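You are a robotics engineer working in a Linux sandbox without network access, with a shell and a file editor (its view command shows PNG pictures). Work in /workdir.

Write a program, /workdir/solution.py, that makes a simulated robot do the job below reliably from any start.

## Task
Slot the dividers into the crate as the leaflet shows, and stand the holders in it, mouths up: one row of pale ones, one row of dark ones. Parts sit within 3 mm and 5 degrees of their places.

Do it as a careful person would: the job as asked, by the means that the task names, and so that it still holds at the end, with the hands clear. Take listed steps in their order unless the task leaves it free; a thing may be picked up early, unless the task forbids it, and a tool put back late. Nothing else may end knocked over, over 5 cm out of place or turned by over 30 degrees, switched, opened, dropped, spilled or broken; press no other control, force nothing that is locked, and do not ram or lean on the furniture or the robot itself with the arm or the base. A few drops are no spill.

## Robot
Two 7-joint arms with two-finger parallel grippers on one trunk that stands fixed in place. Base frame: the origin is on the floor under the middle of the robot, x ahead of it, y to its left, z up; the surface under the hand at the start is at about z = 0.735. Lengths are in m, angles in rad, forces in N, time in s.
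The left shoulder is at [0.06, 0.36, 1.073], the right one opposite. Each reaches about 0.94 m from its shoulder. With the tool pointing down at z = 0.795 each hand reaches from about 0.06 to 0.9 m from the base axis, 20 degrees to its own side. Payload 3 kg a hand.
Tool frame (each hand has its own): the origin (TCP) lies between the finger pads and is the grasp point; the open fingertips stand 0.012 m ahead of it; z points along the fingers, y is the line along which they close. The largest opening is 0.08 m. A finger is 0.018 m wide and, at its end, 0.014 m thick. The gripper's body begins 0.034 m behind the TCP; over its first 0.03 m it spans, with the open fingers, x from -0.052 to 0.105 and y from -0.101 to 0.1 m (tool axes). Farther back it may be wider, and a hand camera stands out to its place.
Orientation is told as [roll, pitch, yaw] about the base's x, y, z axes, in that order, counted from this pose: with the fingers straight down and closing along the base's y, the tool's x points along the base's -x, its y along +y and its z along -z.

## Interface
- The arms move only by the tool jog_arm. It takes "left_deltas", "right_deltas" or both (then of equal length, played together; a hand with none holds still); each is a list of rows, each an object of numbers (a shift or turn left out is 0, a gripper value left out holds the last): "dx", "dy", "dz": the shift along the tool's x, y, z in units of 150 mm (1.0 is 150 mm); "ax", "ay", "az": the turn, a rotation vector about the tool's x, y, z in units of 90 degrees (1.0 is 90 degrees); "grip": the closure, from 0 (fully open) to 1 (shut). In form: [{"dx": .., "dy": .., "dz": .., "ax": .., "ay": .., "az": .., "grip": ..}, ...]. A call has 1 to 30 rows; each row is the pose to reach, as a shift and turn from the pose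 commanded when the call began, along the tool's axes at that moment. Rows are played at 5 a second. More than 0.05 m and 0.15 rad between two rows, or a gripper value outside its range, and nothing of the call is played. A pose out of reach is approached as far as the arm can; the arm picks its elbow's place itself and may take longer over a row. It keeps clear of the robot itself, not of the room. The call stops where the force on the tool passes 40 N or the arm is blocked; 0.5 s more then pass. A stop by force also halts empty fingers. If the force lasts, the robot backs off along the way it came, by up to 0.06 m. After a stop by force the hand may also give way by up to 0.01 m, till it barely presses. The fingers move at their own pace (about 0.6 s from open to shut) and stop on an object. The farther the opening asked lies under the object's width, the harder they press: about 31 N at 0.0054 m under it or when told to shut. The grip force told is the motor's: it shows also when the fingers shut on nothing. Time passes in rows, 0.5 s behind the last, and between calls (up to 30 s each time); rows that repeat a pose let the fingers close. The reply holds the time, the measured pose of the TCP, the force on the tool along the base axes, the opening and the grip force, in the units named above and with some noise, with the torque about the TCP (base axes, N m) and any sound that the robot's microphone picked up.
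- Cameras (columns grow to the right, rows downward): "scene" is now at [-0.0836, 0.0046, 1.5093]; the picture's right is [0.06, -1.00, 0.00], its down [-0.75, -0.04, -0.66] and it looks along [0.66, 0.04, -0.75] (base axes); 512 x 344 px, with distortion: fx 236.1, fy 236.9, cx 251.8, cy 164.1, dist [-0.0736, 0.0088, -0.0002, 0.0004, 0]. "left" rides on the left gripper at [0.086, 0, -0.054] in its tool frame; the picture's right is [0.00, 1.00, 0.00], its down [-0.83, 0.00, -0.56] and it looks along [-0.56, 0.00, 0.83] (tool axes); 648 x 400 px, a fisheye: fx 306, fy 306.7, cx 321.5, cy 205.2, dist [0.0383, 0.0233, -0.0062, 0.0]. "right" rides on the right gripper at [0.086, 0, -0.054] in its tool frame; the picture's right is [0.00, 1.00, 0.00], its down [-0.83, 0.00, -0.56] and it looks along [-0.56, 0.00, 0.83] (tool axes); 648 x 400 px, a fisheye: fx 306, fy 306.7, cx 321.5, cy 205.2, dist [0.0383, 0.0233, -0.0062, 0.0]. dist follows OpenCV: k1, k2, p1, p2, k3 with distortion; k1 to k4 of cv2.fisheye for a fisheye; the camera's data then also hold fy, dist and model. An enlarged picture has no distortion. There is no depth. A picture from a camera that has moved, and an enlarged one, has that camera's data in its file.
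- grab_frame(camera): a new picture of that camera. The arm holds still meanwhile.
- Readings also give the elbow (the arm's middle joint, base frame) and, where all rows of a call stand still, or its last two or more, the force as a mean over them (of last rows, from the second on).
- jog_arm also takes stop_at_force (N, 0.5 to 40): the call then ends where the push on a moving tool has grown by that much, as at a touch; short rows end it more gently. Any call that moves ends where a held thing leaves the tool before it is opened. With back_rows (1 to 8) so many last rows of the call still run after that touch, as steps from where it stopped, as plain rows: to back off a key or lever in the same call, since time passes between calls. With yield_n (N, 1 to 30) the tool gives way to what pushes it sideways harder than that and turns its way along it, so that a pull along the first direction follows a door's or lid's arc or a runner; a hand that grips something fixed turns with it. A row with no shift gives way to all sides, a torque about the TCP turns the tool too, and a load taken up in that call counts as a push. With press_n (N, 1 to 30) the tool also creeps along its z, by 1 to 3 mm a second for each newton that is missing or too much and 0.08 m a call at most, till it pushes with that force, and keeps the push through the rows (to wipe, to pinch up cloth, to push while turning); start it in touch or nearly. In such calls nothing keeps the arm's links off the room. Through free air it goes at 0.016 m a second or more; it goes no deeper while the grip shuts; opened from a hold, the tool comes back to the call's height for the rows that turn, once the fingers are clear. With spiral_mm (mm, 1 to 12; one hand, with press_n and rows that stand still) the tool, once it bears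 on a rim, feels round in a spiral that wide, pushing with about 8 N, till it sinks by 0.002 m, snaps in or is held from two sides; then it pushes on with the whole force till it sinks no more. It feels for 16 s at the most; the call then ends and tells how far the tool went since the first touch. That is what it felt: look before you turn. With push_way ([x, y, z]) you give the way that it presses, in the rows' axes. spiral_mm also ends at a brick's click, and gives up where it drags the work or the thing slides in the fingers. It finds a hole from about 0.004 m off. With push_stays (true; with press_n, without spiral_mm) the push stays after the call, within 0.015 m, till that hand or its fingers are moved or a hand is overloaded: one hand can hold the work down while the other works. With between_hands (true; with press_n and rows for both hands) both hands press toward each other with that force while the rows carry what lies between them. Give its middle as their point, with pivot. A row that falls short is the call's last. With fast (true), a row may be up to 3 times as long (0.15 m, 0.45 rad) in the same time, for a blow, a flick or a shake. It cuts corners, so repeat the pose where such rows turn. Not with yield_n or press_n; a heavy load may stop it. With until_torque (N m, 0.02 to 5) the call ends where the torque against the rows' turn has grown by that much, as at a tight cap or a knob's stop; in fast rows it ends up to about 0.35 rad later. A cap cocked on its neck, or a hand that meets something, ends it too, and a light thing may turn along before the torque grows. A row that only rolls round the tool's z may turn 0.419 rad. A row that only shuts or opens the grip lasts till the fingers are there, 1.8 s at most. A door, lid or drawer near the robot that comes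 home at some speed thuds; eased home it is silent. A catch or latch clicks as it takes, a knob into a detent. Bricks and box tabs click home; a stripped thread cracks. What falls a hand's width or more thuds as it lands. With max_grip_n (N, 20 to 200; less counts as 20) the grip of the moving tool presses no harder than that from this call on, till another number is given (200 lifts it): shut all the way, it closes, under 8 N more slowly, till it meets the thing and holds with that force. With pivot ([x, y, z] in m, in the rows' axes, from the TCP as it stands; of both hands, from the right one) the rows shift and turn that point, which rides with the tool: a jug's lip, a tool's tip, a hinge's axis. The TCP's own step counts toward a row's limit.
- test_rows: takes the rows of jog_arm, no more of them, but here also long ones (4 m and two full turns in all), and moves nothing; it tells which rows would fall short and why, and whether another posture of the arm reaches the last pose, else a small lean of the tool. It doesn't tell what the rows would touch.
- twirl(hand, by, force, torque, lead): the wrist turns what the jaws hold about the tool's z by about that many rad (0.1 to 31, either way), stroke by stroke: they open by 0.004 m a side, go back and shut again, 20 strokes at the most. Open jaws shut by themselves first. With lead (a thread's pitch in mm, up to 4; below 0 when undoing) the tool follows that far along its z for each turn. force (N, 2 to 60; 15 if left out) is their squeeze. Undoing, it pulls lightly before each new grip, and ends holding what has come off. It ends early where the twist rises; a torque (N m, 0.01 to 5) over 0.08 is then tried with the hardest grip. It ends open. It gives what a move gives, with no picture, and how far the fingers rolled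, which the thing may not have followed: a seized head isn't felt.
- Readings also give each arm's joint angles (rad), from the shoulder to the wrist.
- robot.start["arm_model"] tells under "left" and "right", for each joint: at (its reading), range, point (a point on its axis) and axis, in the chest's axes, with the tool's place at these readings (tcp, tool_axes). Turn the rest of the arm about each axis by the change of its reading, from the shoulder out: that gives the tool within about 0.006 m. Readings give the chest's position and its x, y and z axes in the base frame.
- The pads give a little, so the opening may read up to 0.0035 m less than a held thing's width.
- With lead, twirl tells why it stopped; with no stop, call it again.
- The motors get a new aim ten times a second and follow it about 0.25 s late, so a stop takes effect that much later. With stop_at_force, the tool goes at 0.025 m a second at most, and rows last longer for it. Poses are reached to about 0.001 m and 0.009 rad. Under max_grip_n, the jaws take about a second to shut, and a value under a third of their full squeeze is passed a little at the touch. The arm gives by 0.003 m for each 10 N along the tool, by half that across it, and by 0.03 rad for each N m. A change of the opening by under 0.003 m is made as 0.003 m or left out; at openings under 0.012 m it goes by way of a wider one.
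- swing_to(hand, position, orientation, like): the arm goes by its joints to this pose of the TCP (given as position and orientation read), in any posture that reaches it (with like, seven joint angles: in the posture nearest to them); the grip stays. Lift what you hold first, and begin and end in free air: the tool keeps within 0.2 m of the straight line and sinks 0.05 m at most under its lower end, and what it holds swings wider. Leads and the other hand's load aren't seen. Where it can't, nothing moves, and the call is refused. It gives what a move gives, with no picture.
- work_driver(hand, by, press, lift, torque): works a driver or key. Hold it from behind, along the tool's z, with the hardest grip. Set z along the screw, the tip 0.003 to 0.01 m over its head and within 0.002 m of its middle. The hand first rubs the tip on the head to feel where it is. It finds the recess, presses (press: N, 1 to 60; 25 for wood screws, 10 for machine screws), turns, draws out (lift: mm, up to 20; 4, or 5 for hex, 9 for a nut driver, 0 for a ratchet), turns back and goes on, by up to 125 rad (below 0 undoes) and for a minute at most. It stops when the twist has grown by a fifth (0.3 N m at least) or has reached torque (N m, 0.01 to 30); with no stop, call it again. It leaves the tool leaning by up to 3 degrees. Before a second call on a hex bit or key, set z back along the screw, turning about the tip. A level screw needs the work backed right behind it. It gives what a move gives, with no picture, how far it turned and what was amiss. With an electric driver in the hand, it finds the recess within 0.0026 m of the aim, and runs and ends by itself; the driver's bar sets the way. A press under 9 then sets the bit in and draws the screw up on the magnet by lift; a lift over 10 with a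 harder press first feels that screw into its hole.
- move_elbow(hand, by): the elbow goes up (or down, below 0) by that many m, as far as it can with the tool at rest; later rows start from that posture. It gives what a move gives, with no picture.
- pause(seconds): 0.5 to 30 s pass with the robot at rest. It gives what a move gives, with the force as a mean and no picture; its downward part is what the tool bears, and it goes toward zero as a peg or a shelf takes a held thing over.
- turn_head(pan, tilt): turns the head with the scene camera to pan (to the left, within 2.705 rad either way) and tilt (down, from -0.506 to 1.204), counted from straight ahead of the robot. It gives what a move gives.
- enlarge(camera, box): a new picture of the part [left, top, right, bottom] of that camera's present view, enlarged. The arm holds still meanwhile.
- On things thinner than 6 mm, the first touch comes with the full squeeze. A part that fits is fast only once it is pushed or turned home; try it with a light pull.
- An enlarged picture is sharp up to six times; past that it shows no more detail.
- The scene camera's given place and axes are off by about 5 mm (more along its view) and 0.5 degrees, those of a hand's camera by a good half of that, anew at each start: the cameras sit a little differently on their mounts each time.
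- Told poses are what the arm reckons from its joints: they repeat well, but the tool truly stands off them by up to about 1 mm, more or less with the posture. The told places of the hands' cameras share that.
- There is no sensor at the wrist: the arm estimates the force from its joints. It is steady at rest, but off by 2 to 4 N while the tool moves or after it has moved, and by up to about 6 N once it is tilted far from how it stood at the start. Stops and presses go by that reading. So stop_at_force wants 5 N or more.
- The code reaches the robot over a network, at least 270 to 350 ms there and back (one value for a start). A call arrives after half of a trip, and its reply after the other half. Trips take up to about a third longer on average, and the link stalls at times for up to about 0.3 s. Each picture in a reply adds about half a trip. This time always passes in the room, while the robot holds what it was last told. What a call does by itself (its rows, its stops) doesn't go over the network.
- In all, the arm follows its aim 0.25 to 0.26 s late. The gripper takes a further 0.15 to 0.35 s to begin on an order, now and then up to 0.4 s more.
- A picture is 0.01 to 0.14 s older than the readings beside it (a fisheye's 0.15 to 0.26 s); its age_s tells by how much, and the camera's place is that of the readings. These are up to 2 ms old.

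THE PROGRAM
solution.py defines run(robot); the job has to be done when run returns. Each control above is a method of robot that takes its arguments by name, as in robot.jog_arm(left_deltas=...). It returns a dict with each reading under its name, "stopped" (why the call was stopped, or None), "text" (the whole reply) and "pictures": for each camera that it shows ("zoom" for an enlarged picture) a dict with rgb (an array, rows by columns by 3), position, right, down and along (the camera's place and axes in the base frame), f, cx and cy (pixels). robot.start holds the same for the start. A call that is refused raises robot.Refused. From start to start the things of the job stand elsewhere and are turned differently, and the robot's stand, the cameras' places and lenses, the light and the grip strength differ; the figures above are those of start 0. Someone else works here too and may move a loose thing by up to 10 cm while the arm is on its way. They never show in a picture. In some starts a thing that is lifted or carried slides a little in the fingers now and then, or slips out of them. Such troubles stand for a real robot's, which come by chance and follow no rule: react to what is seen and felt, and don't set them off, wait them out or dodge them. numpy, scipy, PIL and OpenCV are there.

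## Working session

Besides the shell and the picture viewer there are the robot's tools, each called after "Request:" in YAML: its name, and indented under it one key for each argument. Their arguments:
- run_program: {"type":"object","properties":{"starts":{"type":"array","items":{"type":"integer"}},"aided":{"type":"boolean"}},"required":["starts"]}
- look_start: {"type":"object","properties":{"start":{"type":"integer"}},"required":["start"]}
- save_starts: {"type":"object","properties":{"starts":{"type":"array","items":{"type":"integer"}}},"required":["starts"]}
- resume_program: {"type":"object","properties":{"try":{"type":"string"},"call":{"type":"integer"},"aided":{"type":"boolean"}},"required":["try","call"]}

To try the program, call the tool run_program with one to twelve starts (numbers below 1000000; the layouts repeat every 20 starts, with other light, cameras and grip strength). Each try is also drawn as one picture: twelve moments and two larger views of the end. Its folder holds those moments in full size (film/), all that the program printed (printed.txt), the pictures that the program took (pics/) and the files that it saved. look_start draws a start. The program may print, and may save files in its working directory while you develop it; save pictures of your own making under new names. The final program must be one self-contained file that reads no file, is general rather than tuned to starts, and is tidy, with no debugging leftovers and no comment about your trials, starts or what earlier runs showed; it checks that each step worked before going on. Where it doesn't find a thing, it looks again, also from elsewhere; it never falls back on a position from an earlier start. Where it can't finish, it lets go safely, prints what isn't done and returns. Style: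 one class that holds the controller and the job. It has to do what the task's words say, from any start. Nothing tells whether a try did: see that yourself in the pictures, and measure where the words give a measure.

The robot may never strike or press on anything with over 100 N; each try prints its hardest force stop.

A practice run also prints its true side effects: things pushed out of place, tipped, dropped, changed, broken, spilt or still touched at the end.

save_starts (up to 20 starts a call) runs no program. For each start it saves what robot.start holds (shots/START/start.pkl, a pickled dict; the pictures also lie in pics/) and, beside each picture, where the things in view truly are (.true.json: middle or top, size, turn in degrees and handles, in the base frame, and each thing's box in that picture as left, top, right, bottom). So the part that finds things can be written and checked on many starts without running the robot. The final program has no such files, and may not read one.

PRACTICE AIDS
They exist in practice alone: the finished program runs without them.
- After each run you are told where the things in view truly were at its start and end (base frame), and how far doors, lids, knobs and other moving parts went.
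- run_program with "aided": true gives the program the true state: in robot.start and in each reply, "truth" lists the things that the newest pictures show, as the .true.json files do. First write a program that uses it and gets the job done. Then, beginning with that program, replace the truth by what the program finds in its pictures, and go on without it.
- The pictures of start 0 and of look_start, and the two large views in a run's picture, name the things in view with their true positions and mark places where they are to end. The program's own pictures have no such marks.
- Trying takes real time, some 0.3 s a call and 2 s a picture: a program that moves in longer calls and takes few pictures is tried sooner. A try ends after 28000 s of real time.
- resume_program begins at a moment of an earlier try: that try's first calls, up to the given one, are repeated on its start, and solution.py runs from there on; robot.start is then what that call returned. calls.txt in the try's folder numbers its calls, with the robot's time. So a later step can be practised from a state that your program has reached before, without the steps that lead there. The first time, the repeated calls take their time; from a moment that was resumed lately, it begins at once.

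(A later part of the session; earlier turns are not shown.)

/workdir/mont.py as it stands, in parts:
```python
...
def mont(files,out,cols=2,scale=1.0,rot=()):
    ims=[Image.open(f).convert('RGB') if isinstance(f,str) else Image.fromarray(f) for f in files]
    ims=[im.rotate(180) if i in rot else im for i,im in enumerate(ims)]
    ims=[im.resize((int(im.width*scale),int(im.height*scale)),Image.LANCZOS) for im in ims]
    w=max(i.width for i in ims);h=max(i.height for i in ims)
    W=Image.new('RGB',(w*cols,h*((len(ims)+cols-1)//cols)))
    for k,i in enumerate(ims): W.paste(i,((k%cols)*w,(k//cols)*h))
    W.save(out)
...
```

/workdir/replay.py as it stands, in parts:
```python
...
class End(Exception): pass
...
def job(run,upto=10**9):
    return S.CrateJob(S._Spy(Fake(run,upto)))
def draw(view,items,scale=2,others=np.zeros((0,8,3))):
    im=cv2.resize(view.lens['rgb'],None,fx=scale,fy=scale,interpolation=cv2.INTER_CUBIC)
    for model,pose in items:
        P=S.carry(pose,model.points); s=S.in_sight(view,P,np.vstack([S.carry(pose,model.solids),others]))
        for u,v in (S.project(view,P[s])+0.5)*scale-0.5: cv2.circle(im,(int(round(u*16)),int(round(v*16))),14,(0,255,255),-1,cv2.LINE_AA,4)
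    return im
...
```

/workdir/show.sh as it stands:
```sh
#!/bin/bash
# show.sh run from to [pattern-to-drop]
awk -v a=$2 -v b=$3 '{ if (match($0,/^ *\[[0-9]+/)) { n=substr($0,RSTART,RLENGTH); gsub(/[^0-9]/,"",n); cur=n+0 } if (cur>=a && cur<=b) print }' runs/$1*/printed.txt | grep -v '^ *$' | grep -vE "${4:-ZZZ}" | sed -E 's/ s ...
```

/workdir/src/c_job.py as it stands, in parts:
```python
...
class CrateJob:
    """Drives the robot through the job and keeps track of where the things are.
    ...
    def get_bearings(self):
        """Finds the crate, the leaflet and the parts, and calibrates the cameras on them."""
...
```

```bash
cd /workdir; sed -n 501,975p src/c_job.py
```

```text
            for centre in (last, *areas):
                views = self.study_spot(centre)
                if self.find_standing(part, views, centre, 0.17) or self.find_fallen(part, views, centre):
                    self.settle(part, views)
                    break
            else:
                return False
        return True

    def measure_load(self, hand, own):
        """Measures how the part lies in the fingers, where it can slide and swivel between the
        pads. The hand's own picture shows that poorly, so the other cameras look on from aside.
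        Returns how far the part's corners have moved there since it was last measured."""
        load, tool = self.held[hand], own.tool
        others, clasp = hulls(self.things()), inverse(load.grip.pose)
        load.pose = tool @ load.grasp
        views = [own, *(self.zoom_on(load, camera) for camera in (OTHER[hand], "scene"))]
        for view in views[1:]:
            fit = fit_pose([view], self.crate.model, self.crate.pose, self.hiding(self.crate),
                           (0.0015, 0.0015, 0.0015, 0, 0, 0))
            view.told = self.crate.pose @ inverse(fit.pose) @ view.told
        self.trace("views", hand, views)

        def refine(grasp):
            return fit_pose(views, load.model, tool @ grasp, others, IN_FINGERS, (5, 4, 3, 2, 2), inverse(grasp))

        def slide(grasp):
            return untwist(grasp @ load.grip.pose) * (1, 0, 1, 0, 1, 0)

        before = slide(load.grasp)
        grasps = np.array([twist(before + (x, 0, z, 0, pitch, 0)) @ clasp for x, z, pitch in product(
            np.linspace(-0.012, 0.012, 13), np.linspace(-0.008, 0.016, 13), np.linspace(-0.4, 0.4, 33))])
        scores = np.zeros(len(grasps))
        for view in views:
            seen = in_sight(view, carry(load.pose, load.model.points),
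                            np.vstack([carry(load.pose, load.model.solids), others]))
            if seen.sum() > 10:
                scores += seen.sum() * scan(view, load.model, tool @ grasps, seen, 1.5)
        fit = refine(twist(before) @ clasp)
        other = max((refine(grasps[k]) for k in np.argsort(-scores)[:5]), key=lambda f: f.score)
        self.trace("  fits", fit.score, other.score, untwist(inverse(tool) @ other.pose @ load.grip.pose))
        if other.score > fit.score + 0.04:
            fit = other
        if fit.score > GOOD_FIT:
            load.grasp = inverse(tool) @ fit.pose
        load.pose = tool @ load.grasp
        self.trace("load", load, fit.score, untwist(load.grasp @ load.grip.pose))
        corners = carry(clasp, load.model.hull[0])
        return np.abs(carry(twist(slide(load.grasp)), corners) - carry(twist(before), corners)).max()

    # ---- planning

    def free_places(self, kind):
        """The empty places for this kind in the crate's frame, from left to right."""
        if kind == "long":
            places = [upright(0, 0, CRATE_FLOOR)]
        elif kind == "short":
            places = [upright(k * PITCH, 0, CRATE_FLOOR, np.pi / 2) for k in (-1, 0, 1)]
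        else:
            row = PITCH / 2 if kind == "pale" else -PITCH / 2
            places = [upright(k * PITCH, row, CRATE_FLOOR) for k in (-1.5, -0.5, 0.5, 1.5)]
        taken = [part.place for part in self.parts if part.state == "placed"]
        return [place for place in places if not any(np.allclose(place, t) for t in taken)]

    @staticmethod
    def approach(tool):
        """Tool poses that sample the ways to and from a working pose."""
        return ([tool @ upright(0, 0, -back) for back in (0, 0.03, 0.06, 0.10)]
                + [upright(0, 0, up) @ tool for up in (0.04, 0.14)])

    def cost(self, hand, tool, grip, without):
        """The cost of gripping or letting go at a tool pose."""
        poses = self.approach(tool)
        strain = max(self.strain(hand, poses[k]) for k in (0, 3, -1))
        if strain > 1:
            return 5 * UNFIT + strain
        room = self.clearance(hand_skin(grip.opening), poses, without)
        return strain + (UNFIT - 100 * room if room < 0.003 else 200 * max(0, 0.012 - room))

    def pickups(self, part, grips, without):
        """All fit ways to take a part with one of these grips, the cheapest first."""
        plans = []
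        for hand, grip, symmetry in product(HANDS, grips, symmetries(part.kind)):
            tool = part.pose @ symmetry @ grip.way_in
            cost = (self.cost(hand, tool, grip, [part, *without]) + grip.cost
                    + 2 * np.linalg.norm(tool[:3, 3] - self.shoulder(hand))
                    + sum(3 for h, failed in part.failures if h == hand and np.allclose(failed, tool, atol=0.02)))
            if cost < UNFIT:
                plans.append(Record(cost=cost, hand=hand, part=part, grip=grip, symmetry=symmetry,
                                    tools=[tool], goal=None, taker=None))
        return sorted(plans, key=lambda plan: plan.cost)

    def best_place(self, hand, part, grip, grasp, without=()):
        """(cost, place, the same place turned to suit the hand) for a part that a hand holds."""
        places = self.free_places(part.kind)[::SIDE[hand]]
        strays = hulls([p for p in self.things([part, *without]) if p.astray])
        options = []
        for (k, place), symmetry in product(enumerate(places), symmetries(part.kind)):
            pose = self.crate.pose @ place @ symmetry
            body = np.vstack([carry(upright(0, 0, z) @ pose, skin(part.model.hull, 0.01)) for z in (0, 0.06)])
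            cost = self.cost(hand, pose @ inverse(grasp), grip, [part, *without]) + 3 * k
            options.append((cost + UNFIT * (distances(body, strays).min() < 0.001), place, place @ symmetry))
            if symmetry[0, 0] < 0 and k == 0 and min(option[0] for option in options) < 1:
                break
        return min(options, key=lambda option: option[0])

    def direct_plans(self, part, without=()):
        """Plans that take a part straight into the crate."""
        plans, seen = [], []
        for plan in self.pickups(part, pinches(part.kind, SKEWS if part.astray else (0,)), without):
            if not any(hand == plan.hand and grip is plan.grip for hand, grip in seen):
                seen.append((plan.hand, plan.grip))
                cost, _, place = self.best_place(plan.hand, part, plan.grip, inverse(plan.grip.pose), without)
                plan.cost += cost
                plan.tools.append(self.crate.pose @ place @ plan.grip.pose)
                plans.append(plan)
        return [plan for plan in plans if plan.cost < UNFIT]

    def free_spots(self, part, need):
        """A few bare spots on the table; while dividers are due, well away from their work."""
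        room = distances(self.spots, self.hiding(part))
        busy = [p for p in self.parts if p.kind not in HOLDERS and p.state != "placed"]
        away = distances(self.spots, hulls(busy + [self.crate])) if busy else 0.2
        rank = (np.minimum(room, need + 0.03) + 2 * np.minimum(away, 0.15)
                - 0.08 * np.linalg.norm(self.spots[:, :2] - (0.45, part.pose[1, 3] / 2), axis=1))
        spots = []
        for k in np.argsort(-rank):
            if room[k] > need and all(np.linalg.norm(self.spots[k] - spot) > 0.08 for spot in spots):
                spots.append(self.spots[k])
        return spots[:4]

    def best_rest(self, hand, part, grip, grasp, without=()):
        """(cost, pose) for setting a part on the table: a holder upright if the grip allows,
        else lying; a divider flat."""
        if part.kind in HOLDERS:
            lying = frame((-HOLDER_H / 2, 0, FOOT), turn((0, np.pi / 2 - TAPER, 0)))
            ways = [(np.eye(4), 0.062, 0), (lying, 0.085, 6)]
        else:
            flat = frame((0, BOARD_H / 2, BOARD_T / 2), turn((np.pi / 2, 0, 0)))
            ways = [(flat, part.model.hull[0, :, 0].max() + 0.02, 6)]
        options = [(5 * UNFIT, None)]
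        for way, need, extra in ways:
            rests = [way @ s for s in symmetries(part.kind) if (way @ s @ inverse(grasp))[2, 2] < -0.4]
            spots = self.free_spots(part, need) if rests else []
            for (k, (x, y, _)), rest, yaw in product(enumerate(spots), rests[:1], np.radians(np.arange(0, 360, 45))):
                pose = upright(x, y, TABLE, yaw) @ rest
                cost = self.cost(hand, pose @ inverse(grasp), grip, [part, *without])
                options.append((cost + extra + 0.5 * k + pose[0, 2], pose))
        return min(options, key=lambda option: option[0])

    @staticmethod
    def meeting(hand, grip, taker):
        """A divider's pose in mid-air at which this hand's grip and the other's both come from
        their own sides."""
        a, b = grip.pose[:3, 2], taker.pose[:3, 2]
        leftward = SIDE[hand] * (b - a) / np.linalg.norm(b - a)
        upward = np.cross((1, 0, 0), leftward)
        upward *= -1 if upward @ (a + b) > 0 else 1
        axes = np.array([np.cross(leftward, upward), leftward, upward])
        return frame((0.48, 0, 1.03) - axes @ (grip.pose[:3, 3] + taker.pose[:3, 3]) / 2, axes)

    def rescue_plans(self, part, without=()):
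        """Plans that pass a divider to the other hand, or set a part on a bare spot."""
        plans = self.pickups(part, rescue_grips(part.kind), without)[:24]
        for plan in plans:
            grip = plan.grip
            if part.kind not in HOLDERS:
                apart = 0.079 if grip.width == BOARD_H else -1
                plan.taker = next((g for g in pinches(part.kind) if grip.pose[0, 3] - g.pose[0, 3] > apart), None)
            if plan.taker:
                plan.goal = self.meeting(plan.hand, grip, plan.taker)
                cost = self.best_place(OTHER[plan.hand], part, plan.taker, inverse(plan.taker.pose), without)[0]
            else:
                cost, plan.goal = self.best_rest(plan.hand, part, grip, inverse(grip.pose), without)
            plan.cost += cost
            if plan.cost < UNFIT:
                plan.tools.append(plan.goal @ grip.pose)
        return [plan for plan in plans if plan.cost < UNFIT]

    def clearing_plans(self, part):
        """Plans that move a loose holder out of the way of the work on this part."""
        holders = [p for p in self.parts if p.kind in HOLDERS and p.state == "loose" and p is not part]
        plans = self.direct_plans(part, holders) or (self.rescue_plans(part, holders) if part.astray else [])
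        if not plans:
            return []
        plan = min(plans, key=lambda plan: plan.cost)
        swept = np.vstack([carry(pose, hand_skin(plan.grip.opening))
                           for tool in plan.tools for pose in self.approach(tool)])
        blocking = [p for p in holders if distances(swept, hulls([p])).min() < 0.005]
        return [plan for holder in blocking or [p for p in holders if p.astray]
                for plan in self.rescue_plans(holder)]

    def next_plan(self, kind):
        """The best next move toward placing a part of this kind; parts astray come first."""
        loose = [part for part in self.parts if part.kind == kind and part.state == "loose"]
        astray, standing = ([part for part in loose if part.astray == flag] for flag in (True, False))
        for planner, parts in ((self.direct_plans, astray), (self.rescue_plans, astray),
                               (self.clearing_plans, astray), (self.direct_plans, standing),
                               (self.clearing_plans, standing), (self.rescue_plans, standing)):
            for plan in sorted((p for part in parts for p in planner(part)), key=lambda p: p.cost)[:12]:
                pick, put = plan.tools
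                self.stand_by(OTHER[plan.hand], pick[:3, 3])
                stops = [self.approach(pick)[3], pick, self.approach(pick)[-1], self.approach(put)[-1], put]
                if self.in_reach(plan.hand, stops):
                    return plan
        return None

    # ---- handling parts

    def holding(self, hand):
        """Whether the part is still in the fingers; if not, it counts as lost."""
        load = self.held[hand]
        if load and abs(self.opening(hand) - load.grip.width) > 0.004 + 0.08 * load.grip.width:
            load.pose = self.tool(hand) @ load.grasp
            self.trace("lost", load, self.opening(hand))
            load.state, self.held[hand] = "lost", None
            self.set_opening(hand, max(load.grip.opening, min(self.opening(hand) + 0.01, MAX_OPENING)))
        return self.held[hand] is not None

    def close_on(self, hand, part, grip):
        """Shuts the fingers. Returns whether they hold the part as planned."""
        self.set_opening(hand, 0)
        self.trace("gripped", part, self.opening(hand), grip.width)
        if not -0.003 - 0.05 * grip.width < self.opening(hand) - grip.width < 0.004 + 0.024 * abs(grip.skew):
            self.set_opening(hand, grip.opening)
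            return False
        part.state, part.grip, part.grasp, self.held[hand] = "held", grip, inverse(grip.pose), part
        return True

    def pick(self, plan):
        """Looks at the part from near, grips it and lifts it. Returns success."""
        hand, part, grip, tool = plan.hand, plan.part, plan.grip, plan.tools[0]
        part.failures.append((hand, tool))
        hover = tool @ upright(0, 0, -0.10)
        hover[2, 3] += max(0, SAFE_LEVEL - 0.01 - carry(hover, hand_skin(grip.opening))[:, 2].min())
        if not self.travel(hand, hover, grip.opening):
            return False
        views = [self.look(hand)]
        if part.astray or part.kind not in HOLDERS:
            views.append(self.zoom_on(part))
        if not self.update(part, views):
            part.state = "lost"
            return False
        goal = part.pose @ plan.symmetry @ grip.way_in
        if np.abs(goal - tool).max() > 0.002 and self.cost(hand, goal, grip, [part]) > UNFIT:
            return False
        self.move(hand, goal @ upright(0, 0, -0.10 if part.astray else -0.035))
        self.move(hand, goal, 0.005, stop_at_force=8)
        short_by = np.linalg.norm(goal[:3, 3] - self.tool(hand)[:3, 3])
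        self.trace("descended", short_by)
        if short_by > 0.005 or not self.close_on(hand, part, grip):
            self.back_off(hand, 0.08)
            part.state = "lost"
            return False
        part.failures.pop()
        way = part.pose[:3, 2] if lean(part.pose) < 0.5 else UP
        self.move(hand, frame(0.06 * way) @ self.aim[hand], 0.012)
        return self.holding(hand)

    def release(self, hand, pose):
        """Opens the fingers on a part that rests at this pose, and draws the hand back."""
        load = self.held[hand]
        self.set_opening(hand, load.grip.opening)
        load.state, load.pose, self.held[hand] = "loose", pose, None
        self.back_off(hand, 0.10)

    def sight(self, hand):
        """Measures the crate and the part that is held over it. Returns the tool's pose in the
        picture and how far the part has moved in the fingers, or None if either is gone."""
        if not self.holding(hand):
            return None
        view = self.look(hand)
        self.held[hand].pose = view.tool @ self.held[hand].grasp
        if not self.update_crate([view]):
            return None
        return view.tool, self.measure_load(hand, view)

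    def align(self, hand, place, height, tolerance):
        """Brings the held part exactly over its place, going by the cameras. Returns success."""
        load = self.held[hand]
        for attempt in range(5):
            seen = self.sight(hand)
            if not seen:
                return False
            goal = upright(0, 0, height) @ self.crate.pose @ place @ inverse(load.grasp)
            ends = carry(load.grasp, load.model.hull[0, :4])
            off = np.abs(carry(goal, ends) - carry(seen[0], ends))
            self.trace("off", off.max(0))
            if off[:, :2].max() < tolerance + 0.0002 * attempt and off.max() < 0.003:
                return True
            if off[:, :2].max() > 0.03 and height < SAFE_HEIGHT:
                return False
            self.move(hand, goal @ inverse(seen[0]) @ self.aim[hand])
        return False

    def lower(self, hand, place, level):
        """Lowers the held part straight down to a level over its seat, or on to the seat.
        Returns whether it got there without shifting in the fingers."""
        load = self.held[hand]
        seat = (self.crate.pose @ place @ inverse(load.grasp))[2, 3]
        goal = upright(0, 0, seat + (level or -0.003) - self.aim[hand][2, 3]) @ self.aim[hand]
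        for force in (9,) if load.kind in HOLDERS else (10, 14, 18):
            self.move(hand, goal, 0.005, stop_at_force=force)
            left = self.tool(hand)[2, 3] - seat - level
            self.trace("lowered", level, left, self.readings[hand + "_ft_force"])
            if left < 0.002 or not self.holding(hand):
                break
        seen = self.sight(hand)
        return bool(seen) and seen[1] < 0.003 and left < 0.003

    def insert(self, hand, place):
        """One try at getting the held part from high over its place down on to the crate's floor."""
        load, rim = self.held[hand], CRATE_H - CRATE_FLOOR
        if load.kind in HOLDERS:
            return (self.align(hand, place, SAFE_HEIGHT, 0.0008)
                    and self.lower(hand, place, 0.02) and self.lower(hand, place, 0))
        return (self.align(hand, place, SAFE_HEIGHT, 0.004)
                and self.move(hand, upright(0, 0, rim + 0.01) @ self.crate.pose @ place @ inverse(load.grasp), 0.02)
                and self.align(hand, place, rim + 0.01, 0.0005)
                and self.lower(hand, place, rim - 0.01) and self.lower(hand, place, 0))

    def put(self, hand):
        """Puts the held part into the crate and checks that it sits there."""
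        load = self.held[hand]
        for _ in range(4):
            cost, place, suited = self.best_place(hand, load, load.grip, load.grasp)
            if cost > UNFIT:
                return
            over = upright(0, 0, SAFE_HEIGHT) @ self.crate.pose @ suited @ inverse(load.grasp)
            if self.travel(hand, over) and self.insert(hand, suited):
                self.release(hand, self.crate.pose @ suited)
                load.state, load.place, load.astray = "placed", place, False
                view = self.look(hand)
                self.update_crate([view])
                self.check(load, [view])
                return
            self.rise(hand, max(0, over[2, 3] - self.aim[hand][2, 3]), 0.01)
            if not self.holding(hand):
                return

    def set_down(self, hand, goal):
        """Sets the held part down at a pose outside the crate."""
        load = self.held[hand]
        high = upright(0, 0, SAFE_LEVEL - TABLE) @ goal
        self.travel(hand, high @ inverse(load.grasp))
        if self.holding(hand):
            self.measure_load(hand, self.look(hand))
            self.move(hand, high @ inverse(load.grasp))
            self.move(hand, upright(0, 0, -0.004) @ goal @ inverse(load.grasp), 0.005, stop_at_force=8)
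        if self.holding(hand):
            self.trace("set down", untwist(inverse(goal) @ self.tool(hand) @ load.grasp))
            self.release(hand, goal)
            load.astray = lean(goal) > 0.1
            if not self.update(load, [self.look(hand)]):
                load.state = "lost"

    def hand_over(self, plan):
        """Passes the held divider to the other hand. Returns success."""
        giver, taker, part = plan.hand, OTHER[plan.hand], plan.part
        if not (self.travel(giver, plan.tools[1]) and self.holding(giver)):
            return False
        part.pose, part.astray = self.tool(giver) @ part.grasp, True
        near = part.pose @ plan.taker.pose @ upright(0, 0, -0.08)
        if not (self.cross(taker, near @ upright(0, 0, -0.08), plan.taker.opening) and self.move(taker, near)):
            return False
        self.measure_load(giver, self.look(giver))
        self.update(part, [self.look(taker), self.zoom_on(part)])
        goal = part.pose @ plan.taker.pose
        self.move(taker, goal @ upright(0, 0, -0.035))
        self.move(taker, goal, 0.005, stop_at_force=8)
        opening = part.grip.opening
        if not (self.holding(giver) and self.close_on(taker, part, plan.taker)):
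            self.back_off(taker, 0.08)
            return False
        self.held[giver] = None
        self.set_opening(giver, opening)
        self.back_off(giver, 0.14)
        return self.holding(taker)

    def let_go(self, hand):
        """Sets down what the hand still holds: a holder on a bare spot, a divider in its rack."""
        if not self.holding(hand):
            return
        load = self.held[hand]
        if load.kind in HOLDERS:
            goal = self.best_rest(hand, load, load.grip, load.grasp)[1]
        else:
            racks = [rack.pose @ symmetry for rack in self.fixtures for symmetry in symmetries(load.kind)
                     if rack.kind == load.kind + " rack" and self.stands_free(load, rack.pose)]
            goal = min(racks, default=None,
                       key=lambda pose: self.cost(hand, pose @ inverse(load.grasp), load.grip, [load]))
        if goal is None or self.cost(hand, goal @ inverse(load.grasp), load.grip, [load]) > UNFIT:
            x, y, _ = (self.free_spots(load, 0.05) or [load.pose[:3, 3]])[0]
            goal = upright(x, y, 0) @ frame(axes=self.tool(hand)[:3, :3]) @ load.grasp
            goal[2, 3] += TABLE - carry(goal, load.model.hull[0])[:, 2].min()
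        self.set_down(hand, goal)

    def check(self, part, views):
        """Whether a placed part sits in its place. If not, it is loose or lost again."""
        place = self.crate.pose @ part.place
        fit = fit_pose(views, part.model, place, self.hiding(part), (0.003, 0.003, 0, 0, 0, 0.05))
        miss = untwist(inverse(place) @ fit.pose)
        self.trace("check", part, fit, miss)
        if fit.score < 0.45 and fit.count > 40:
            part.state = "lost"
        elif part.kind in HOLDERS and (np.hypot(*miss[:2]) > 0.0025 or abs(miss[5]) > np.radians(4)):
            part.state, part.pose, part.astray = "loose", fit.pose, True
        return part.state == "placed"

    def settle(self, part, views):
        """Counts a part as placed if it was found standing in one of its places."""
        for place, symmetry in product(self.free_places(part.kind), symmetries(part.kind)):
            miss = untwist(inverse(self.crate.pose @ place @ symmetry) @ part.pose)
            if np.linalg.norm(miss[:3]) < 0.003 and np.linalg.norm(miss[3:]) < np.radians(5):
                part.state, part.place, part.astray = "placed", place, False
                self.check(part, views)

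    def inspect(self, kinds):
        """Looks at the placed parts of these kinds from two sides. Returns whether all sit well."""
        hand = max(HANDS, key=lambda h: -abs(self.aim[h][1, 3] - self.crate.pose[1, 3]))
        yaw = heading(self.crate.pose) + np.pi / 2
        views = self.study(hand, self.crate.pose[:3, 3], yaw - SIDE[hand] * np.array([-0.5, 1.0]))
        if not views or not self.update_crate(views):
            views = self.look_around()
            self.update_crate(views)
        return all([self.check(part, views) for part in self.parts
                    if part.kind in kinds and part.state == "placed"])

    # ---- the job

    def trace(self, *items):
        pass

    def carry_out(self, plan):
        hand = plan.hand
        if self.pick(plan):
            if plan.taker:
                if self.hand_over(plan):
                    self.put(OTHER[hand])
            elif plan.goal is None:
                self.put(hand)
            else:
                self.set_down(hand, plan.goal)
        for hand in HANDS:
            self.let_go(hand)

    def fill(self, kinds):
        """Places all parts of these kinds, kind after kind, and inspects them. Returns success."""
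        for _ in range(40):
            if any(part.state == "lost" for part in self.parts) and not self.find_lost():
                return False
            kind = next((kind for kind in kinds if self.free_places(kind)), None)
            if kind is None:
                if self.inspect(kinds):
                    return True
                continue
            plan = self.next_plan(kind)
            if plan is None:
                return False
            self.trace("plan", plan.part, plan.hand, plan.cost, plan.grip.width, "goal" * (plan.goal is not None))
            self.carry_out(plan)
        return False

    def run(self):
        done = self.get_bearings() and self.fill(("long", "short")) and self.fill(HOLDERS)
        self.park(*HANDS)
        if done:
            print("Done: the dividers and both rows of holders are in the crate.")
        else:
            print("Not done. Still to be put into the crate:",
                  {kind: len(self.free_places(kind)) for kind in COUNTS})


def run(robot):
    CrateJob(robot).run()
```

```bash
cd /workdir; cat src/z_harness.py src/y_drill.py src/y_slide.py replay.py; cat t17.py t16.py
```

```text
# ======== development harness (not part of the final program)
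import pickle as _pickle, time as _time
class _Spy:
    def __init__(s, robot):
        s.r = robot; s.start = robot.start; s.Refused = robot.Refused; s.n = 0; s.truth = robot.start.get("truth", []); s.log = []
        s.clock = 0; s.t0 = _time.time()
    def __getattr__(s, name):
        f = getattr(s.r, name)
        def call(**k):
            if s.n >= 650 or _time.time() - s.t0 > 2000: raise SystemExit('dev cap')
            out = f(**k); s.n += 1
            s.truth = out.get("truth", s.truth); s.clock = out.get("clock", s.clock)
            extra = [l for l in out["text"].split("\n") if l and not l.startswith(("clock", "left_", "right_", "chest", "head pan", "taken", "left joints", "right joints"))]
            extra = [e for e in extra if "has an f, cx" not in e and "every row" not in e and "as was asked" not in e]
            if extra: print(f"   [{s.n}] TEXT", [e.split("; the commanded")[0] for e in extra])
            s.log.append((name, k, {a: b for a, b in out.items() if a != "text" or name == "test_rows"}))
            return out
        return call
_NAMES = {"crate": "carrying crate", "long": "long divider", "short": "short divider", "pale": "bare holder", "dark": "stained holder", "leaflet": "leaflet"}
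_HH = {"crate": .035, "long": .029, "short": .029, "pale": .059, "dark": .059, "leaflet": .1325}
def _fmt(job, x):
    if isinstance(x, Record) and hasattr(x, "kind"):
        if "rack" in x.kind: return x.kind
        c = carry(x.pose, (0, 0, _HH[x.kind])); t = [t for t in job.robot.truth if t["name"] == _NAMES[x.kind]]
        s = f"{x.kind}({c[0]:.3f},{c[1]:.3f},{c[2]:.3f} y{np.degrees(heading(x.pose)):.1f} l{np.degrees(lean(x.pose)):.1f} s{x.score:.2f}" + (f" b{x.bright:.0f}" if hasattr(x, "bright") else "")
        if t:
            t = min(t, key=lambda t: np.linalg.norm(c - t["centre"])); d = (c - t["centre"]) * 1000
            s += f" err {d[0]:.1f},{d[1]:.1f},{d[2]:.1f} {wrap(np.degrees(heading(x.pose)) - t['yaw'], 90 if x.kind in HOLDERS else 180):.1f}d t{t['tilt']}"
        return s + ")"
    if isinstance(x, Record) and hasattr(x, "count"): return f"fit[s{x.score:.2f} n{x.count:.0f} e{np.round(x.errors * 1000, 1).tolist()}]"
    if isinstance(x, np.ndarray): return "m" + str(np.round(x * 1000, 1).tolist())
    if isinstance(x, dict): return str({k: _fmt(job, v) for k, v in x.items()})
    if isinstance(x, list) and x and isinstance(x[0], Record): return "".join("\n      " + _fmt(job, v) for v in x)
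    if isinstance(x, float): return f"{x:.4f}"
    return str(x)[:40] if items_short(x) else str(x)
def items_short(x): return isinstance(x, str) and x.startswith("stopped")
_CASES = []
def _trace(job, *items):
    if items[0] == "views":
        load = job.held[items[1]]
        vs = [dict(camera=v.camera, pic=dict(v.lens, rgb=cv2.imencode(".png", v.lens["rgb"])[1]), told=v.told.copy(), error=v.error.copy(), hands=v.hands, tool=v.tool, opening=v.opening) for v in items[2]]
        _CASES.append(dict(n=job.robot.n, hand=items[1], kind=load.kind, grip=load.grip.pose, grasp=load.grasp.copy(), views=vs, others=hulls(job.things()),
                           truth=[t for t in job.robot.truth if t["name"] == _NAMES[load.kind]], things=[(t.kind, t.pose.copy()) for t in job.things()]))
        return
    print(f"[{job.robot.n} {job.robot.clock:.0f}s]", *[_fmt(job, x) for x in items], flush=True)
    if items[0] in ("truth", "lost"):
        print("   TRUTH", [(t["name"][:5], t["centre"], t["yaw"], t["tilt"]) for t in job.robot.truth if t["tilt"]])
CrateJob.trace = _trace
def run(robot):
    spy = _Spy(robot); t0 = _time.time(); c0 = _time.process_time()
    job = CrateJob(spy)
    try:
        job.run()
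    except SystemExit:
        print('DEV CAP')
    finally:
        print("real", round(_time.time() - t0), "cpu", round(_time.process_time() - c0), "calls", spy.n)
        for l in spy.log:
            for p in l[2].get("pictures", {}).values(): p["rgb"] = cv2.imencode(".png", p["rgb"])[1]
        print(" " * 2500)
        _pickle.dump(_CASES, open("cases.pkl", "wb"))
        _pickle.dump((robot.start, spy.log), open("log.pkl", "wb"))

# dev: lets parts fall on purpose, to practise the recovery
_rng = None
_pick = CrateJob.pick
def _pick_drop(job, plan):
    ok = _pick(job, plan)
    if ok and job.drop_next:
        job.drop_next = False
        h = _rng.uniform(0, 0.085)
        job.move(plan.hand, upright(*_rng.uniform(-0.004, 0.004, 2), h) @ job.aim[plan.hand])
        job.set_opening(plan.hand, 0.016); job.set_opening(plan.hand, 0)
        job.trace("DROP", h + 0.06)
        return job.holding(plan.hand)
    return ok
CrateJob.pick = _pick_drop
def _snap(job, name, extra=None):
    _pickle.dump(({k: v for k, v in vars(job).items() if k != "robot"}, dict(job.robot.start), job.robot.truth, extra), open(f"snap_{name}.pkl", "wb"))
def _drill(job):
    global _rng
    _rng = np.random.default_rng(int(abs(job.robot.start["left_position"][0]) * 1e4) + DRILL_SEED)
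    job.drop_next = False
    job.get_bearings()
    for k, kind in enumerate(DRILL):
        job.drop_next = True
        before = len(job.free_places(kind)); why = "tries"
        for _ in range(6):
            if any(p.state == "lost" for p in job.parts) and not job.find_lost():
                why = "not found"; break
            if len(job.free_places(kind)) < before:
                why = None; break
            if any(p.astray and p.state == "loose" for p in job.parts): _snap(job, f"{k}_{_}")
            plan = job.next_plan(kind)
            if plan is None or (not plan.part.astray and plan.goal is None and any(p.astray and p.kind == kind and p.state == "loose" for p in job.parts) and not DRILL_ON):
                why = "no plan"; break
            job.trace("plan", plan.part, plan.hand, plan.cost, plan.grip.pose[:3, 3], plan.grip.width, plan.grip.skew, "taker" if plan.taker else "goal" * (plan.goal is not None))
            job.carry_out(plan)
        job.trace("DRILL", k, kind, why or "ok")
        if why:
            for p in [p for p in job.parts if p.state == "lost" or p.astray and p.state == "loose"]:
                job.parts = [q for q in job.parts if q is not p]
                if p.state == "loose": job.fixtures.append(p)
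    job.park(*HANDS)
CrateJob.run = _drill
DRILL, DRILL_SEED, DRILL_ON = ("long", "short", "short", "pale", "dark", "pale"), 0, False

# dev: grips off the planned pose, to practise the in-hand measurement
_rng = np.random.default_rng(1)
_close = CrateJob.close_on
def _close_off(job, hand, part, grip):
    if grip.width < 0.01 and _rng.random() < 0.6:
        t = np.array([_rng.uniform(-.005, .005), 0, _rng.uniform(-.005, 0.0), 0, _rng.uniform(-.17, .17) * (0.4 if part.kind == "long" else 1), 0])
        job.move(hand, job.aim[hand] @ twist(t), 0.01)
        job.trace("PERTURB", untwist(inverse(twist(t))))
    return _close(job, hand, part, grip)
CrateJob.close_on = _close_off
"""Offline replay: runs the current code against a logged run as long as the call names agree."""
import pickle, sys, cv2, numpy as np, importlib
np.set_printoptions(precision=4,suppress=True,linewidth=200)
import solution as S
from mont import mont
def load(run):
    import glob
    d=glob.glob(f'/workdir/runs/{run}*')[0]
    start,log=pickle.load(open(d+'/log.pkl','rb'))
    return start,log
def decoded(reply):
    r=dict(reply); r.setdefault('text','')
    r['pictures']={k:dict(p,rgb=cv2.imdecode(p['rgb'],1) if p['rgb'].ndim<3 else p['rgb']) for k,p in reply['pictures'].items()}
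    return r
class End(Exception): pass
class Fake:
    class Refused(Exception): pass
    def __init__(s,run,upto=10**9):
        s.start,s.log=load(run); s.k=0; s.upto=upto
    def __getattr__(s,name):
        def call(**kw):
            if s.k>=min(len(s.log),s.upto) or s.log[s.k][0]!=name: raise End((s.k,name))
            s.k+=1
            return decoded(s.log[s.k-1][2])
        return call
def job(run,upto=10**9):
    return S.CrateJob(S._Spy(Fake(run,upto)))
def draw(view,items,scale=2,others=np.zeros((0,8,3))):
    im=cv2.resize(view.lens['rgb'],None,fx=scale,fy=scale,interpolation=cv2.INTER_CUBIC)
    for model,pose in items:
        P=S.carry(pose,model.points); s=S.in_sight(view,P,np.vstack([S.carry(pose,model.solids),others]))
        for u,v in (S.project(view,P[s])+0.5)*scale-0.5: cv2.circle(im,(int(round(u*16)),int(round(v*16))),14,(0,255,255),-1,cv2.LINE_AA,4)
    return im
def views_of(case):
    out=[]
    for v in case['views']:
        w=S.make_view(v['camera'],dict(v['pic'],rgb=cv2.imdecode(v['pic']['rgb'],1)),v['error'])
        w.hands,w.tool,w.opening,w.told=v['hands'],v['tool'],v['opening'],v['told']; out.append(w)
    return out
def cases(run): return pickle.load(open(f'/workdir/runs/{run}/cases.pkl','rb'))
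def snap_save(j,name,extra=None):
    d={k:v for k,v in vars(j).items() if k!='robot'}
    st=dict(j.robot.start)
    pickle.dump((d,st,j.robot.truth,extra),open(f'/workdir/tmp/snap_{name}.pkl','wb'))
class Dummy:
    class Refused(Exception): pass
    n=0; clock=0
def snap_load(name):
    d,st,truth,extra=pickle.load(open(f'/workdir/tmp/snap_{name}.pkl','rb'))
    j=S.CrateJob.__new__(S.CrateJob); vars(j).update(d); j.robot=Dummy(); j.robot.start=st; j.robot.truth=truth
    for t in [j.crate,*j.fixtures,*j.parts]: t.model=S.MODELS[t.kind]
    return j,extra
from replay import *
import time
j,(views,centre)=snap_load('012_start8_fallen')
p=[p for p in j.parts if p.kind=='long'][0]
t=time.time()
print([(q.hand,round(q.cost,2)) for q in j.direct_plans(p)])
for q in sorted(j.rescue_plans(p),key=lambda q:q.cost)[:5]: print(q.hand,round(q.cost,2),q.grip.pose[:3,3],q.tools[0][:3,2],q.taker.pose[:3,3],q.tools[1][:3,3],q.tools[1][:3,0],q.tools[1][:3,2],(q.goal@q.taker.pose)[:3,2])
print(time.time()-t)
from replay import *
import io,contextlib
run=sys.argv[1]
oc=S.CrateJob.check
def chk(self,part,views):
    if len(views)>1: snap_save(self,run+'_inspect',views); raise End('snap')
    return oc(self,part,views)
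S.CrateJob.check=chk
of=S.CrateJob.find_fallen
def ff(self,part,views,centre):
    snap_save(self,run+'_lost',(views,centre)); r=of(self,part,views,centre); snap_save(self,run+'_fallen',(views,centre)); raise End('snap')
S.CrateJob.find_fallen=ff
j=job(run)
try:
    with contextlib.redirect_stdout(io.StringIO()): j.run()
except End as e: print(run,'end',e)
```

```bash
cd /workdir; W=170 ./show.sh 013_start10 0 66 | head -70; ls runs/013_start10 | head -30
```

```text
[11] crate 
      crate(0.472,-0.035,0.770 y-88.2 l0.0 err -12.5,-16.0,0.0 0.8d t0)
      crate(0.471,-0.010,0.770 y-88.2 l0.0 err -13.3,8.9,0.0 0.8d t0)
[25] crate 
      crate(0.482,-0.016,0.770 y-88.9 l0.0 err -2.3,2.9,0.0 0.1d t0)
      crate(0.481,0.011,0.770 y-88.9 l0.0 err -2.9,30.2,0.0 0.1d t0)
[25] pads [0.86,0.8,0.81,0.85,0.86,0.8]
[35] pads [0.86,0.86,0.86,0.8,0.81,0.86,0.86,0.8]
[35] calibrated {'left': 'm[0.6,1.4,1.6,-3.3,1.5,-3.3]','right': 'm[0.1,1.1,2.2,-0.4,-1.7,-0.3]','scene': 'm[-5.1,23.9,12.8,35.4,-11.7,7.0]'} crate(0.484,-0.019,0.770 y-8
      leaflet(0.782,-0.139,0.867 y-83.9 l0.0 s0.81)
[35] pads [0.85,0.86,0.85,0.81,0.8,0.86,0.86,0.8]
[35] calibrated {'left': 'm[0.7,1.3,1.5,-4.4,1.3,-2.9]','right': 'm[0.2,1.1,2.1,-0.2,-2.7,-0.5]','scene': 'm[-1.7,3.9,-8.0,11.7,-11.9,6.9]'} crate(0.484,-0.019,0.770 y-88
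      dark(0.668,0.312,0.794 y42.1 l0.0 err 0.8,1.4,0.0 0.1d t0)
      pale(0.464,0.216,0.794 y14.3 l0.0 err -0.7,1.3,0.0 0.3d t0)
      pale(0.469,0.322,0.794 y30.3 l0.0 err -0.4,0.3,0.0 0.3d t0)
      dark(0.586,0.499,0.794 y31.5 l0.0 err -0.0,1.0,0.0 0.5d t0)
      pale(0.321,0.333,0.794 y68.9 l0.0 err -0.3,0.0,-0.0 -0.1d t0)
      long(0.568,-0.015,0.772 y91.5 l0.0 err 233.4,-14.9,0.0 1.5d t0)
      short(0.540,-0.244,0.772 y-0.1 l0.0 err -0.3,6.1,0.0 -0.1d t0)
      short(0.540,-0.298,0.772 y-0.1 l0.0 err -0.1,6.6,0.0 -0.1d t0)
      short(0.540,-0.353,0.772 y-0.2 l0.0 err -0.0,7.1,0.0 -0.2d t0)
[43] crate crate(0.484,-0.019,0.770 y-88.7 l0.0 err -0.4,0.1,0.0 0.3d t0) 0.68 m[-2.7,0.2,-0.5,-0.0,1.8,2.0]
[43] update dark(0.668,0.312,0.794 y42.1 l0.0 err 0.8,1.4,0.0 0.1d t0) 0.69 m[-0.4,0.2,0.2,-0.6,-0.6,-5.5]
[43] update pale(0.464,0.216,0.794 y14.3 l0.0 err -0.7,1.3,0.0 0.3d t0) 0.81 m[-0.2,0.2,0.3,0.7,-0.8,1.7]
[43] update pale(0.469,0.322,0.794 y30.3 l0.0 err -0.4,0.3,0.0 0.3d t0) 0.81 m[-0.3,-0.1,0.4,-0.1,-0.5,1.6]
[43] update dark(0.586,0.499,0.794 y31.5 l0.0 err -0.0,1.0,0.0 0.5d t0) 0.73 m[-0.5,-0.0,0.2,1.5,-0.1,-1.2]
[43] update pale(0.321,0.333,0.794 y68.9 l0.0 err -0.3,0.0,-0.0 -0.1d t0) 0.75 m[0.1,-0.3,-0.1,0.3,-0.6,-2.8]
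[43] update long(0.568,-0.015,0.772 y91.5 l0.0 err 233.4,-14.9,0.0 1.5d t0) 0.74 m[-2.0,1.2,-0.0,-0.0,-0.0,-2.8]
[43] update short(0.540,-0.244,0.772 y-0.1 l0.0 err -0.3,6.1,0.0 -0.1d t0) 0.70 m[-0.1,-0.1,0.1,-0.0,0.1,0.1]
[43] update short(0.540,-0.298,0.772 y-0.1 l0.0 err -0.1,6.6,0.0 -0.1d t0) 0.69 m[0.4,-0.2,-0.4,-0.2,0.1,-0.2]
[43] update short(0.540,-0.353,0.772 y-0.2 l0.0 err -0.0,7.1,0.0 -0.2d t0) 0.67 m[0.5,-0.4,-0.8,-0.1,0.0,-0.4]
[54] fits 0.27 0.28 0.26 0.27 0.27 0.26 0.22 0.23 0.28 0.28 0.24 0.25 0.26 0.25 0.23 0.22 0.34 0.30 0.29 0.44 0.31 0.27 0.27 0.25
[54] fits 0.29 0.20
[65] fits 0.46 0.37 0.32 0.37 0.26 0.32 0.45 0.41 0.47 0.35 0.31 0.22 0.31 0.42 0.36 0.33 0.74 0.35 0.47 0.30 0.74 0.36 0.35 0.29
[65] fits 0.73 0.35 0.73 0.35 0.22 0.29
[65] fallen pale(0.334,-0.290,0.795 y-148.7 l0.5 err -93.6,175.0,0.7 -28.7d t0) fit[s0.73 n774]
calls.txt
cases.pkl
film
film.png
log.pkl
pics
printed.txt
snap_0_0.pkl
solution.py
```

```bash
cd /workdir; cat t9.py; cat mont.py; sed -n 1,40p runs/013_start10/calls.txt | cut -c1-150
```

```text
from replay import *
import sys,time,io,contextlib
for run in sys.argv[1:]:
    j=job(run,33); t=time.time()
    buf=io.StringIO()
    with contextlib.redirect_stdout(buf):
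        j.get_bearings()
    allt=list(j.robot.start['truth'])
    for l in j.robot.r.log[:33]: allt+=l[2].get('truth',[])
    E=[]
    for p in [j.crate]+j.parts:
        kind,pose=p.kind,p.pose
        c=S.carry(pose,(0,0,S._HH[kind])); tt=min((t for t in allt if t['name']==S._NAMES[kind]),key=lambda t:np.linalg.norm(c-t['centre']))
        E.append([*(c-tt['centre'])[:2]*1000,S.wrap(np.degrees(S.heading(pose))-tt['yaw'],90 if kind in S.HOLDERS else 180)])
    E=np.array(E); print(run,round(time.time()-t),[p.state for p in j.parts].count('loose'),'min score %.2f'%min(p.score for p in j.parts),'crate',E[0].round(1),'mean',E[1:].mean(0).round(1),'max',np.abs(E[1:]).max(0).round(1),[l.split('pads')[1] for l in buf.getvalue().split('\n') if 'pads' in l][-1][:13],{k[0]:np.round(e*1000,1).tolist() for k,e in j.errors.items() if k!='scene'},flush=True)
    pickle.dump((j.errors,j.crate.pose,[(p.kind,p.pose) for p in j.parts],[(p.kind,p.pose) for p in j.fixtures]),open(f'/tmp/cal_{run}.pkl','wb'))
import sys
from PIL import Image
def mont(files,out,cols=2,scale=1.0,rot=()):
    ims=[Image.open(f).convert('RGB') if isinstance(f,str) else Image.fromarray(f) for f in files]
    ims=[im.rotate(180) if i in rot else im for i,im in enumerate(ims)]
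    ims=[im.resize((int(im.width*scale),int(im.height*scale)),Image.LANCZOS) for im in ims]
    w=max(i.width for i in ims);h=max(i.height for i in ims)
    W=Image.new('RGB',(w*cols,h*((len(ims)+cols-1)//cols)))
    for k,i in enumerate(ims): W.paste(i,((k%cols)*w,(k//cols)*h))
    W.save(out)
if __name__=='__main__':
    mont(sys.argv[4:],sys.argv[1],int(sys.argv[2]),float(sys.argv[3]))
1 3.3 s jog_arm
2 6.7 s jog_arm
3 7.0 s enlarge
4 7.5 s enlarge
5 8.0 s enlarge
6 8.5 s enlarge
7 8.9 s enlarge
8 9.4 s enlarge
9 9.9 s grab_frame
10 10.4 s grab_frame
11 10.8 s grab_frame
12 17.1 s jog_arm
13 21.6 s jog_arm
14 21.9 s grab_frame
15 26.1 s jog_arm
16 26.4 s grab_frame
17 30.6 s jog_arm
18 30.9 s grab_frame
19 35.0 s jog_arm
20 40.1 s jog_arm
21 40.4 s grab_frame
22 44.5 s jog_arm
23 44.9 s grab_frame
24 49.1 s jog_arm
25 49.4 s grab_frame
26 55.9 s jog_arm
27 61.3 s jog_arm
28 61.6 s enlarge
29 62.1 s enlarge
30 62.6 s enlarge
31 63.1 s enlarge
32 63.5 s enlarge
33 64.0 s enlarge
34 64.5 s grab_frame
35 65.0 s grab_frame
36 89.8 s enlarge
37 90.3 s enlarge
38 90.8 s enlarge
39 91.2 s enlarge
40 91.7 s enlarge
```

```bash
cd /workdir; cat > t18.py <<'E'
from replay import *
import io,contextlib
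run=sys.argv[1]
j=job(run,35)
oc=S.CrateJob.calibrate; cnt=[0]
def cal(self,views,things,reaches):
    cnt[0]+=1
    print('before',cnt[0],self.errors['scene']*1000)
    hv=[v for v in views if v.camera=='scene']
    if cnt[0]==2: a=[draw(v,[(self.crate.model,self.crate.pose)],2) for v in (hv[1],hv[4])]
    oc(self,views,things,reaches)
    print('after',self.errors['scene']*1000)
    if cnt[0]==2:
        mont(a+[draw(v,[(self.crate.model,self.crate.pose)],2) for v in (hv[1],hv[4])],'tmp/a.png',2,0.8); raise End()
S.CrateJob.calibrate=cal
try: j.get_bearings()
except End: pass
E
python3 t18.py 013_start10 | cut -c1-200
```

```text
[11 7s] crate 
      crate(0.472,-0.035,0.770 y-88.2 l0.0 s0.48 err -12.5,-16.0,0.0 0.8d t0)
      crate(0.471,-0.010,0.770 y-88.2 l0.0 s0.39 err -13.3,8.9,0.0 0.8d t0)
[25 49s] crate 
      crate(0.482,-0.016,0.770 y-88.9 l0.0 s0.57 err -2.3,2.9,0.0 0.1d t0)
      crate(0.481,0.011,0.770 y-88.9 l0.0 s0.37 err -2.9,30.2,0.0 0.1d t0)
before 1 [0. 0. 0. 0. 0. 0.]
[25 49s] pads [0.86, 0.8, 0.81, 0.85, 0.86, 0.8]
after [0. 0. 0. 0. 0. 0.]
before 2 [-17.0539  -9.0774   6.6093   0.       0.       0.    ]
[35 61s] pads [0.86, 0.86, 0.86, 0.8, 0.81, 0.86, 0.86, 0.8]
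after [ -5.123   23.87    12.7978  35.377  -11.6611   6.977 ]
```

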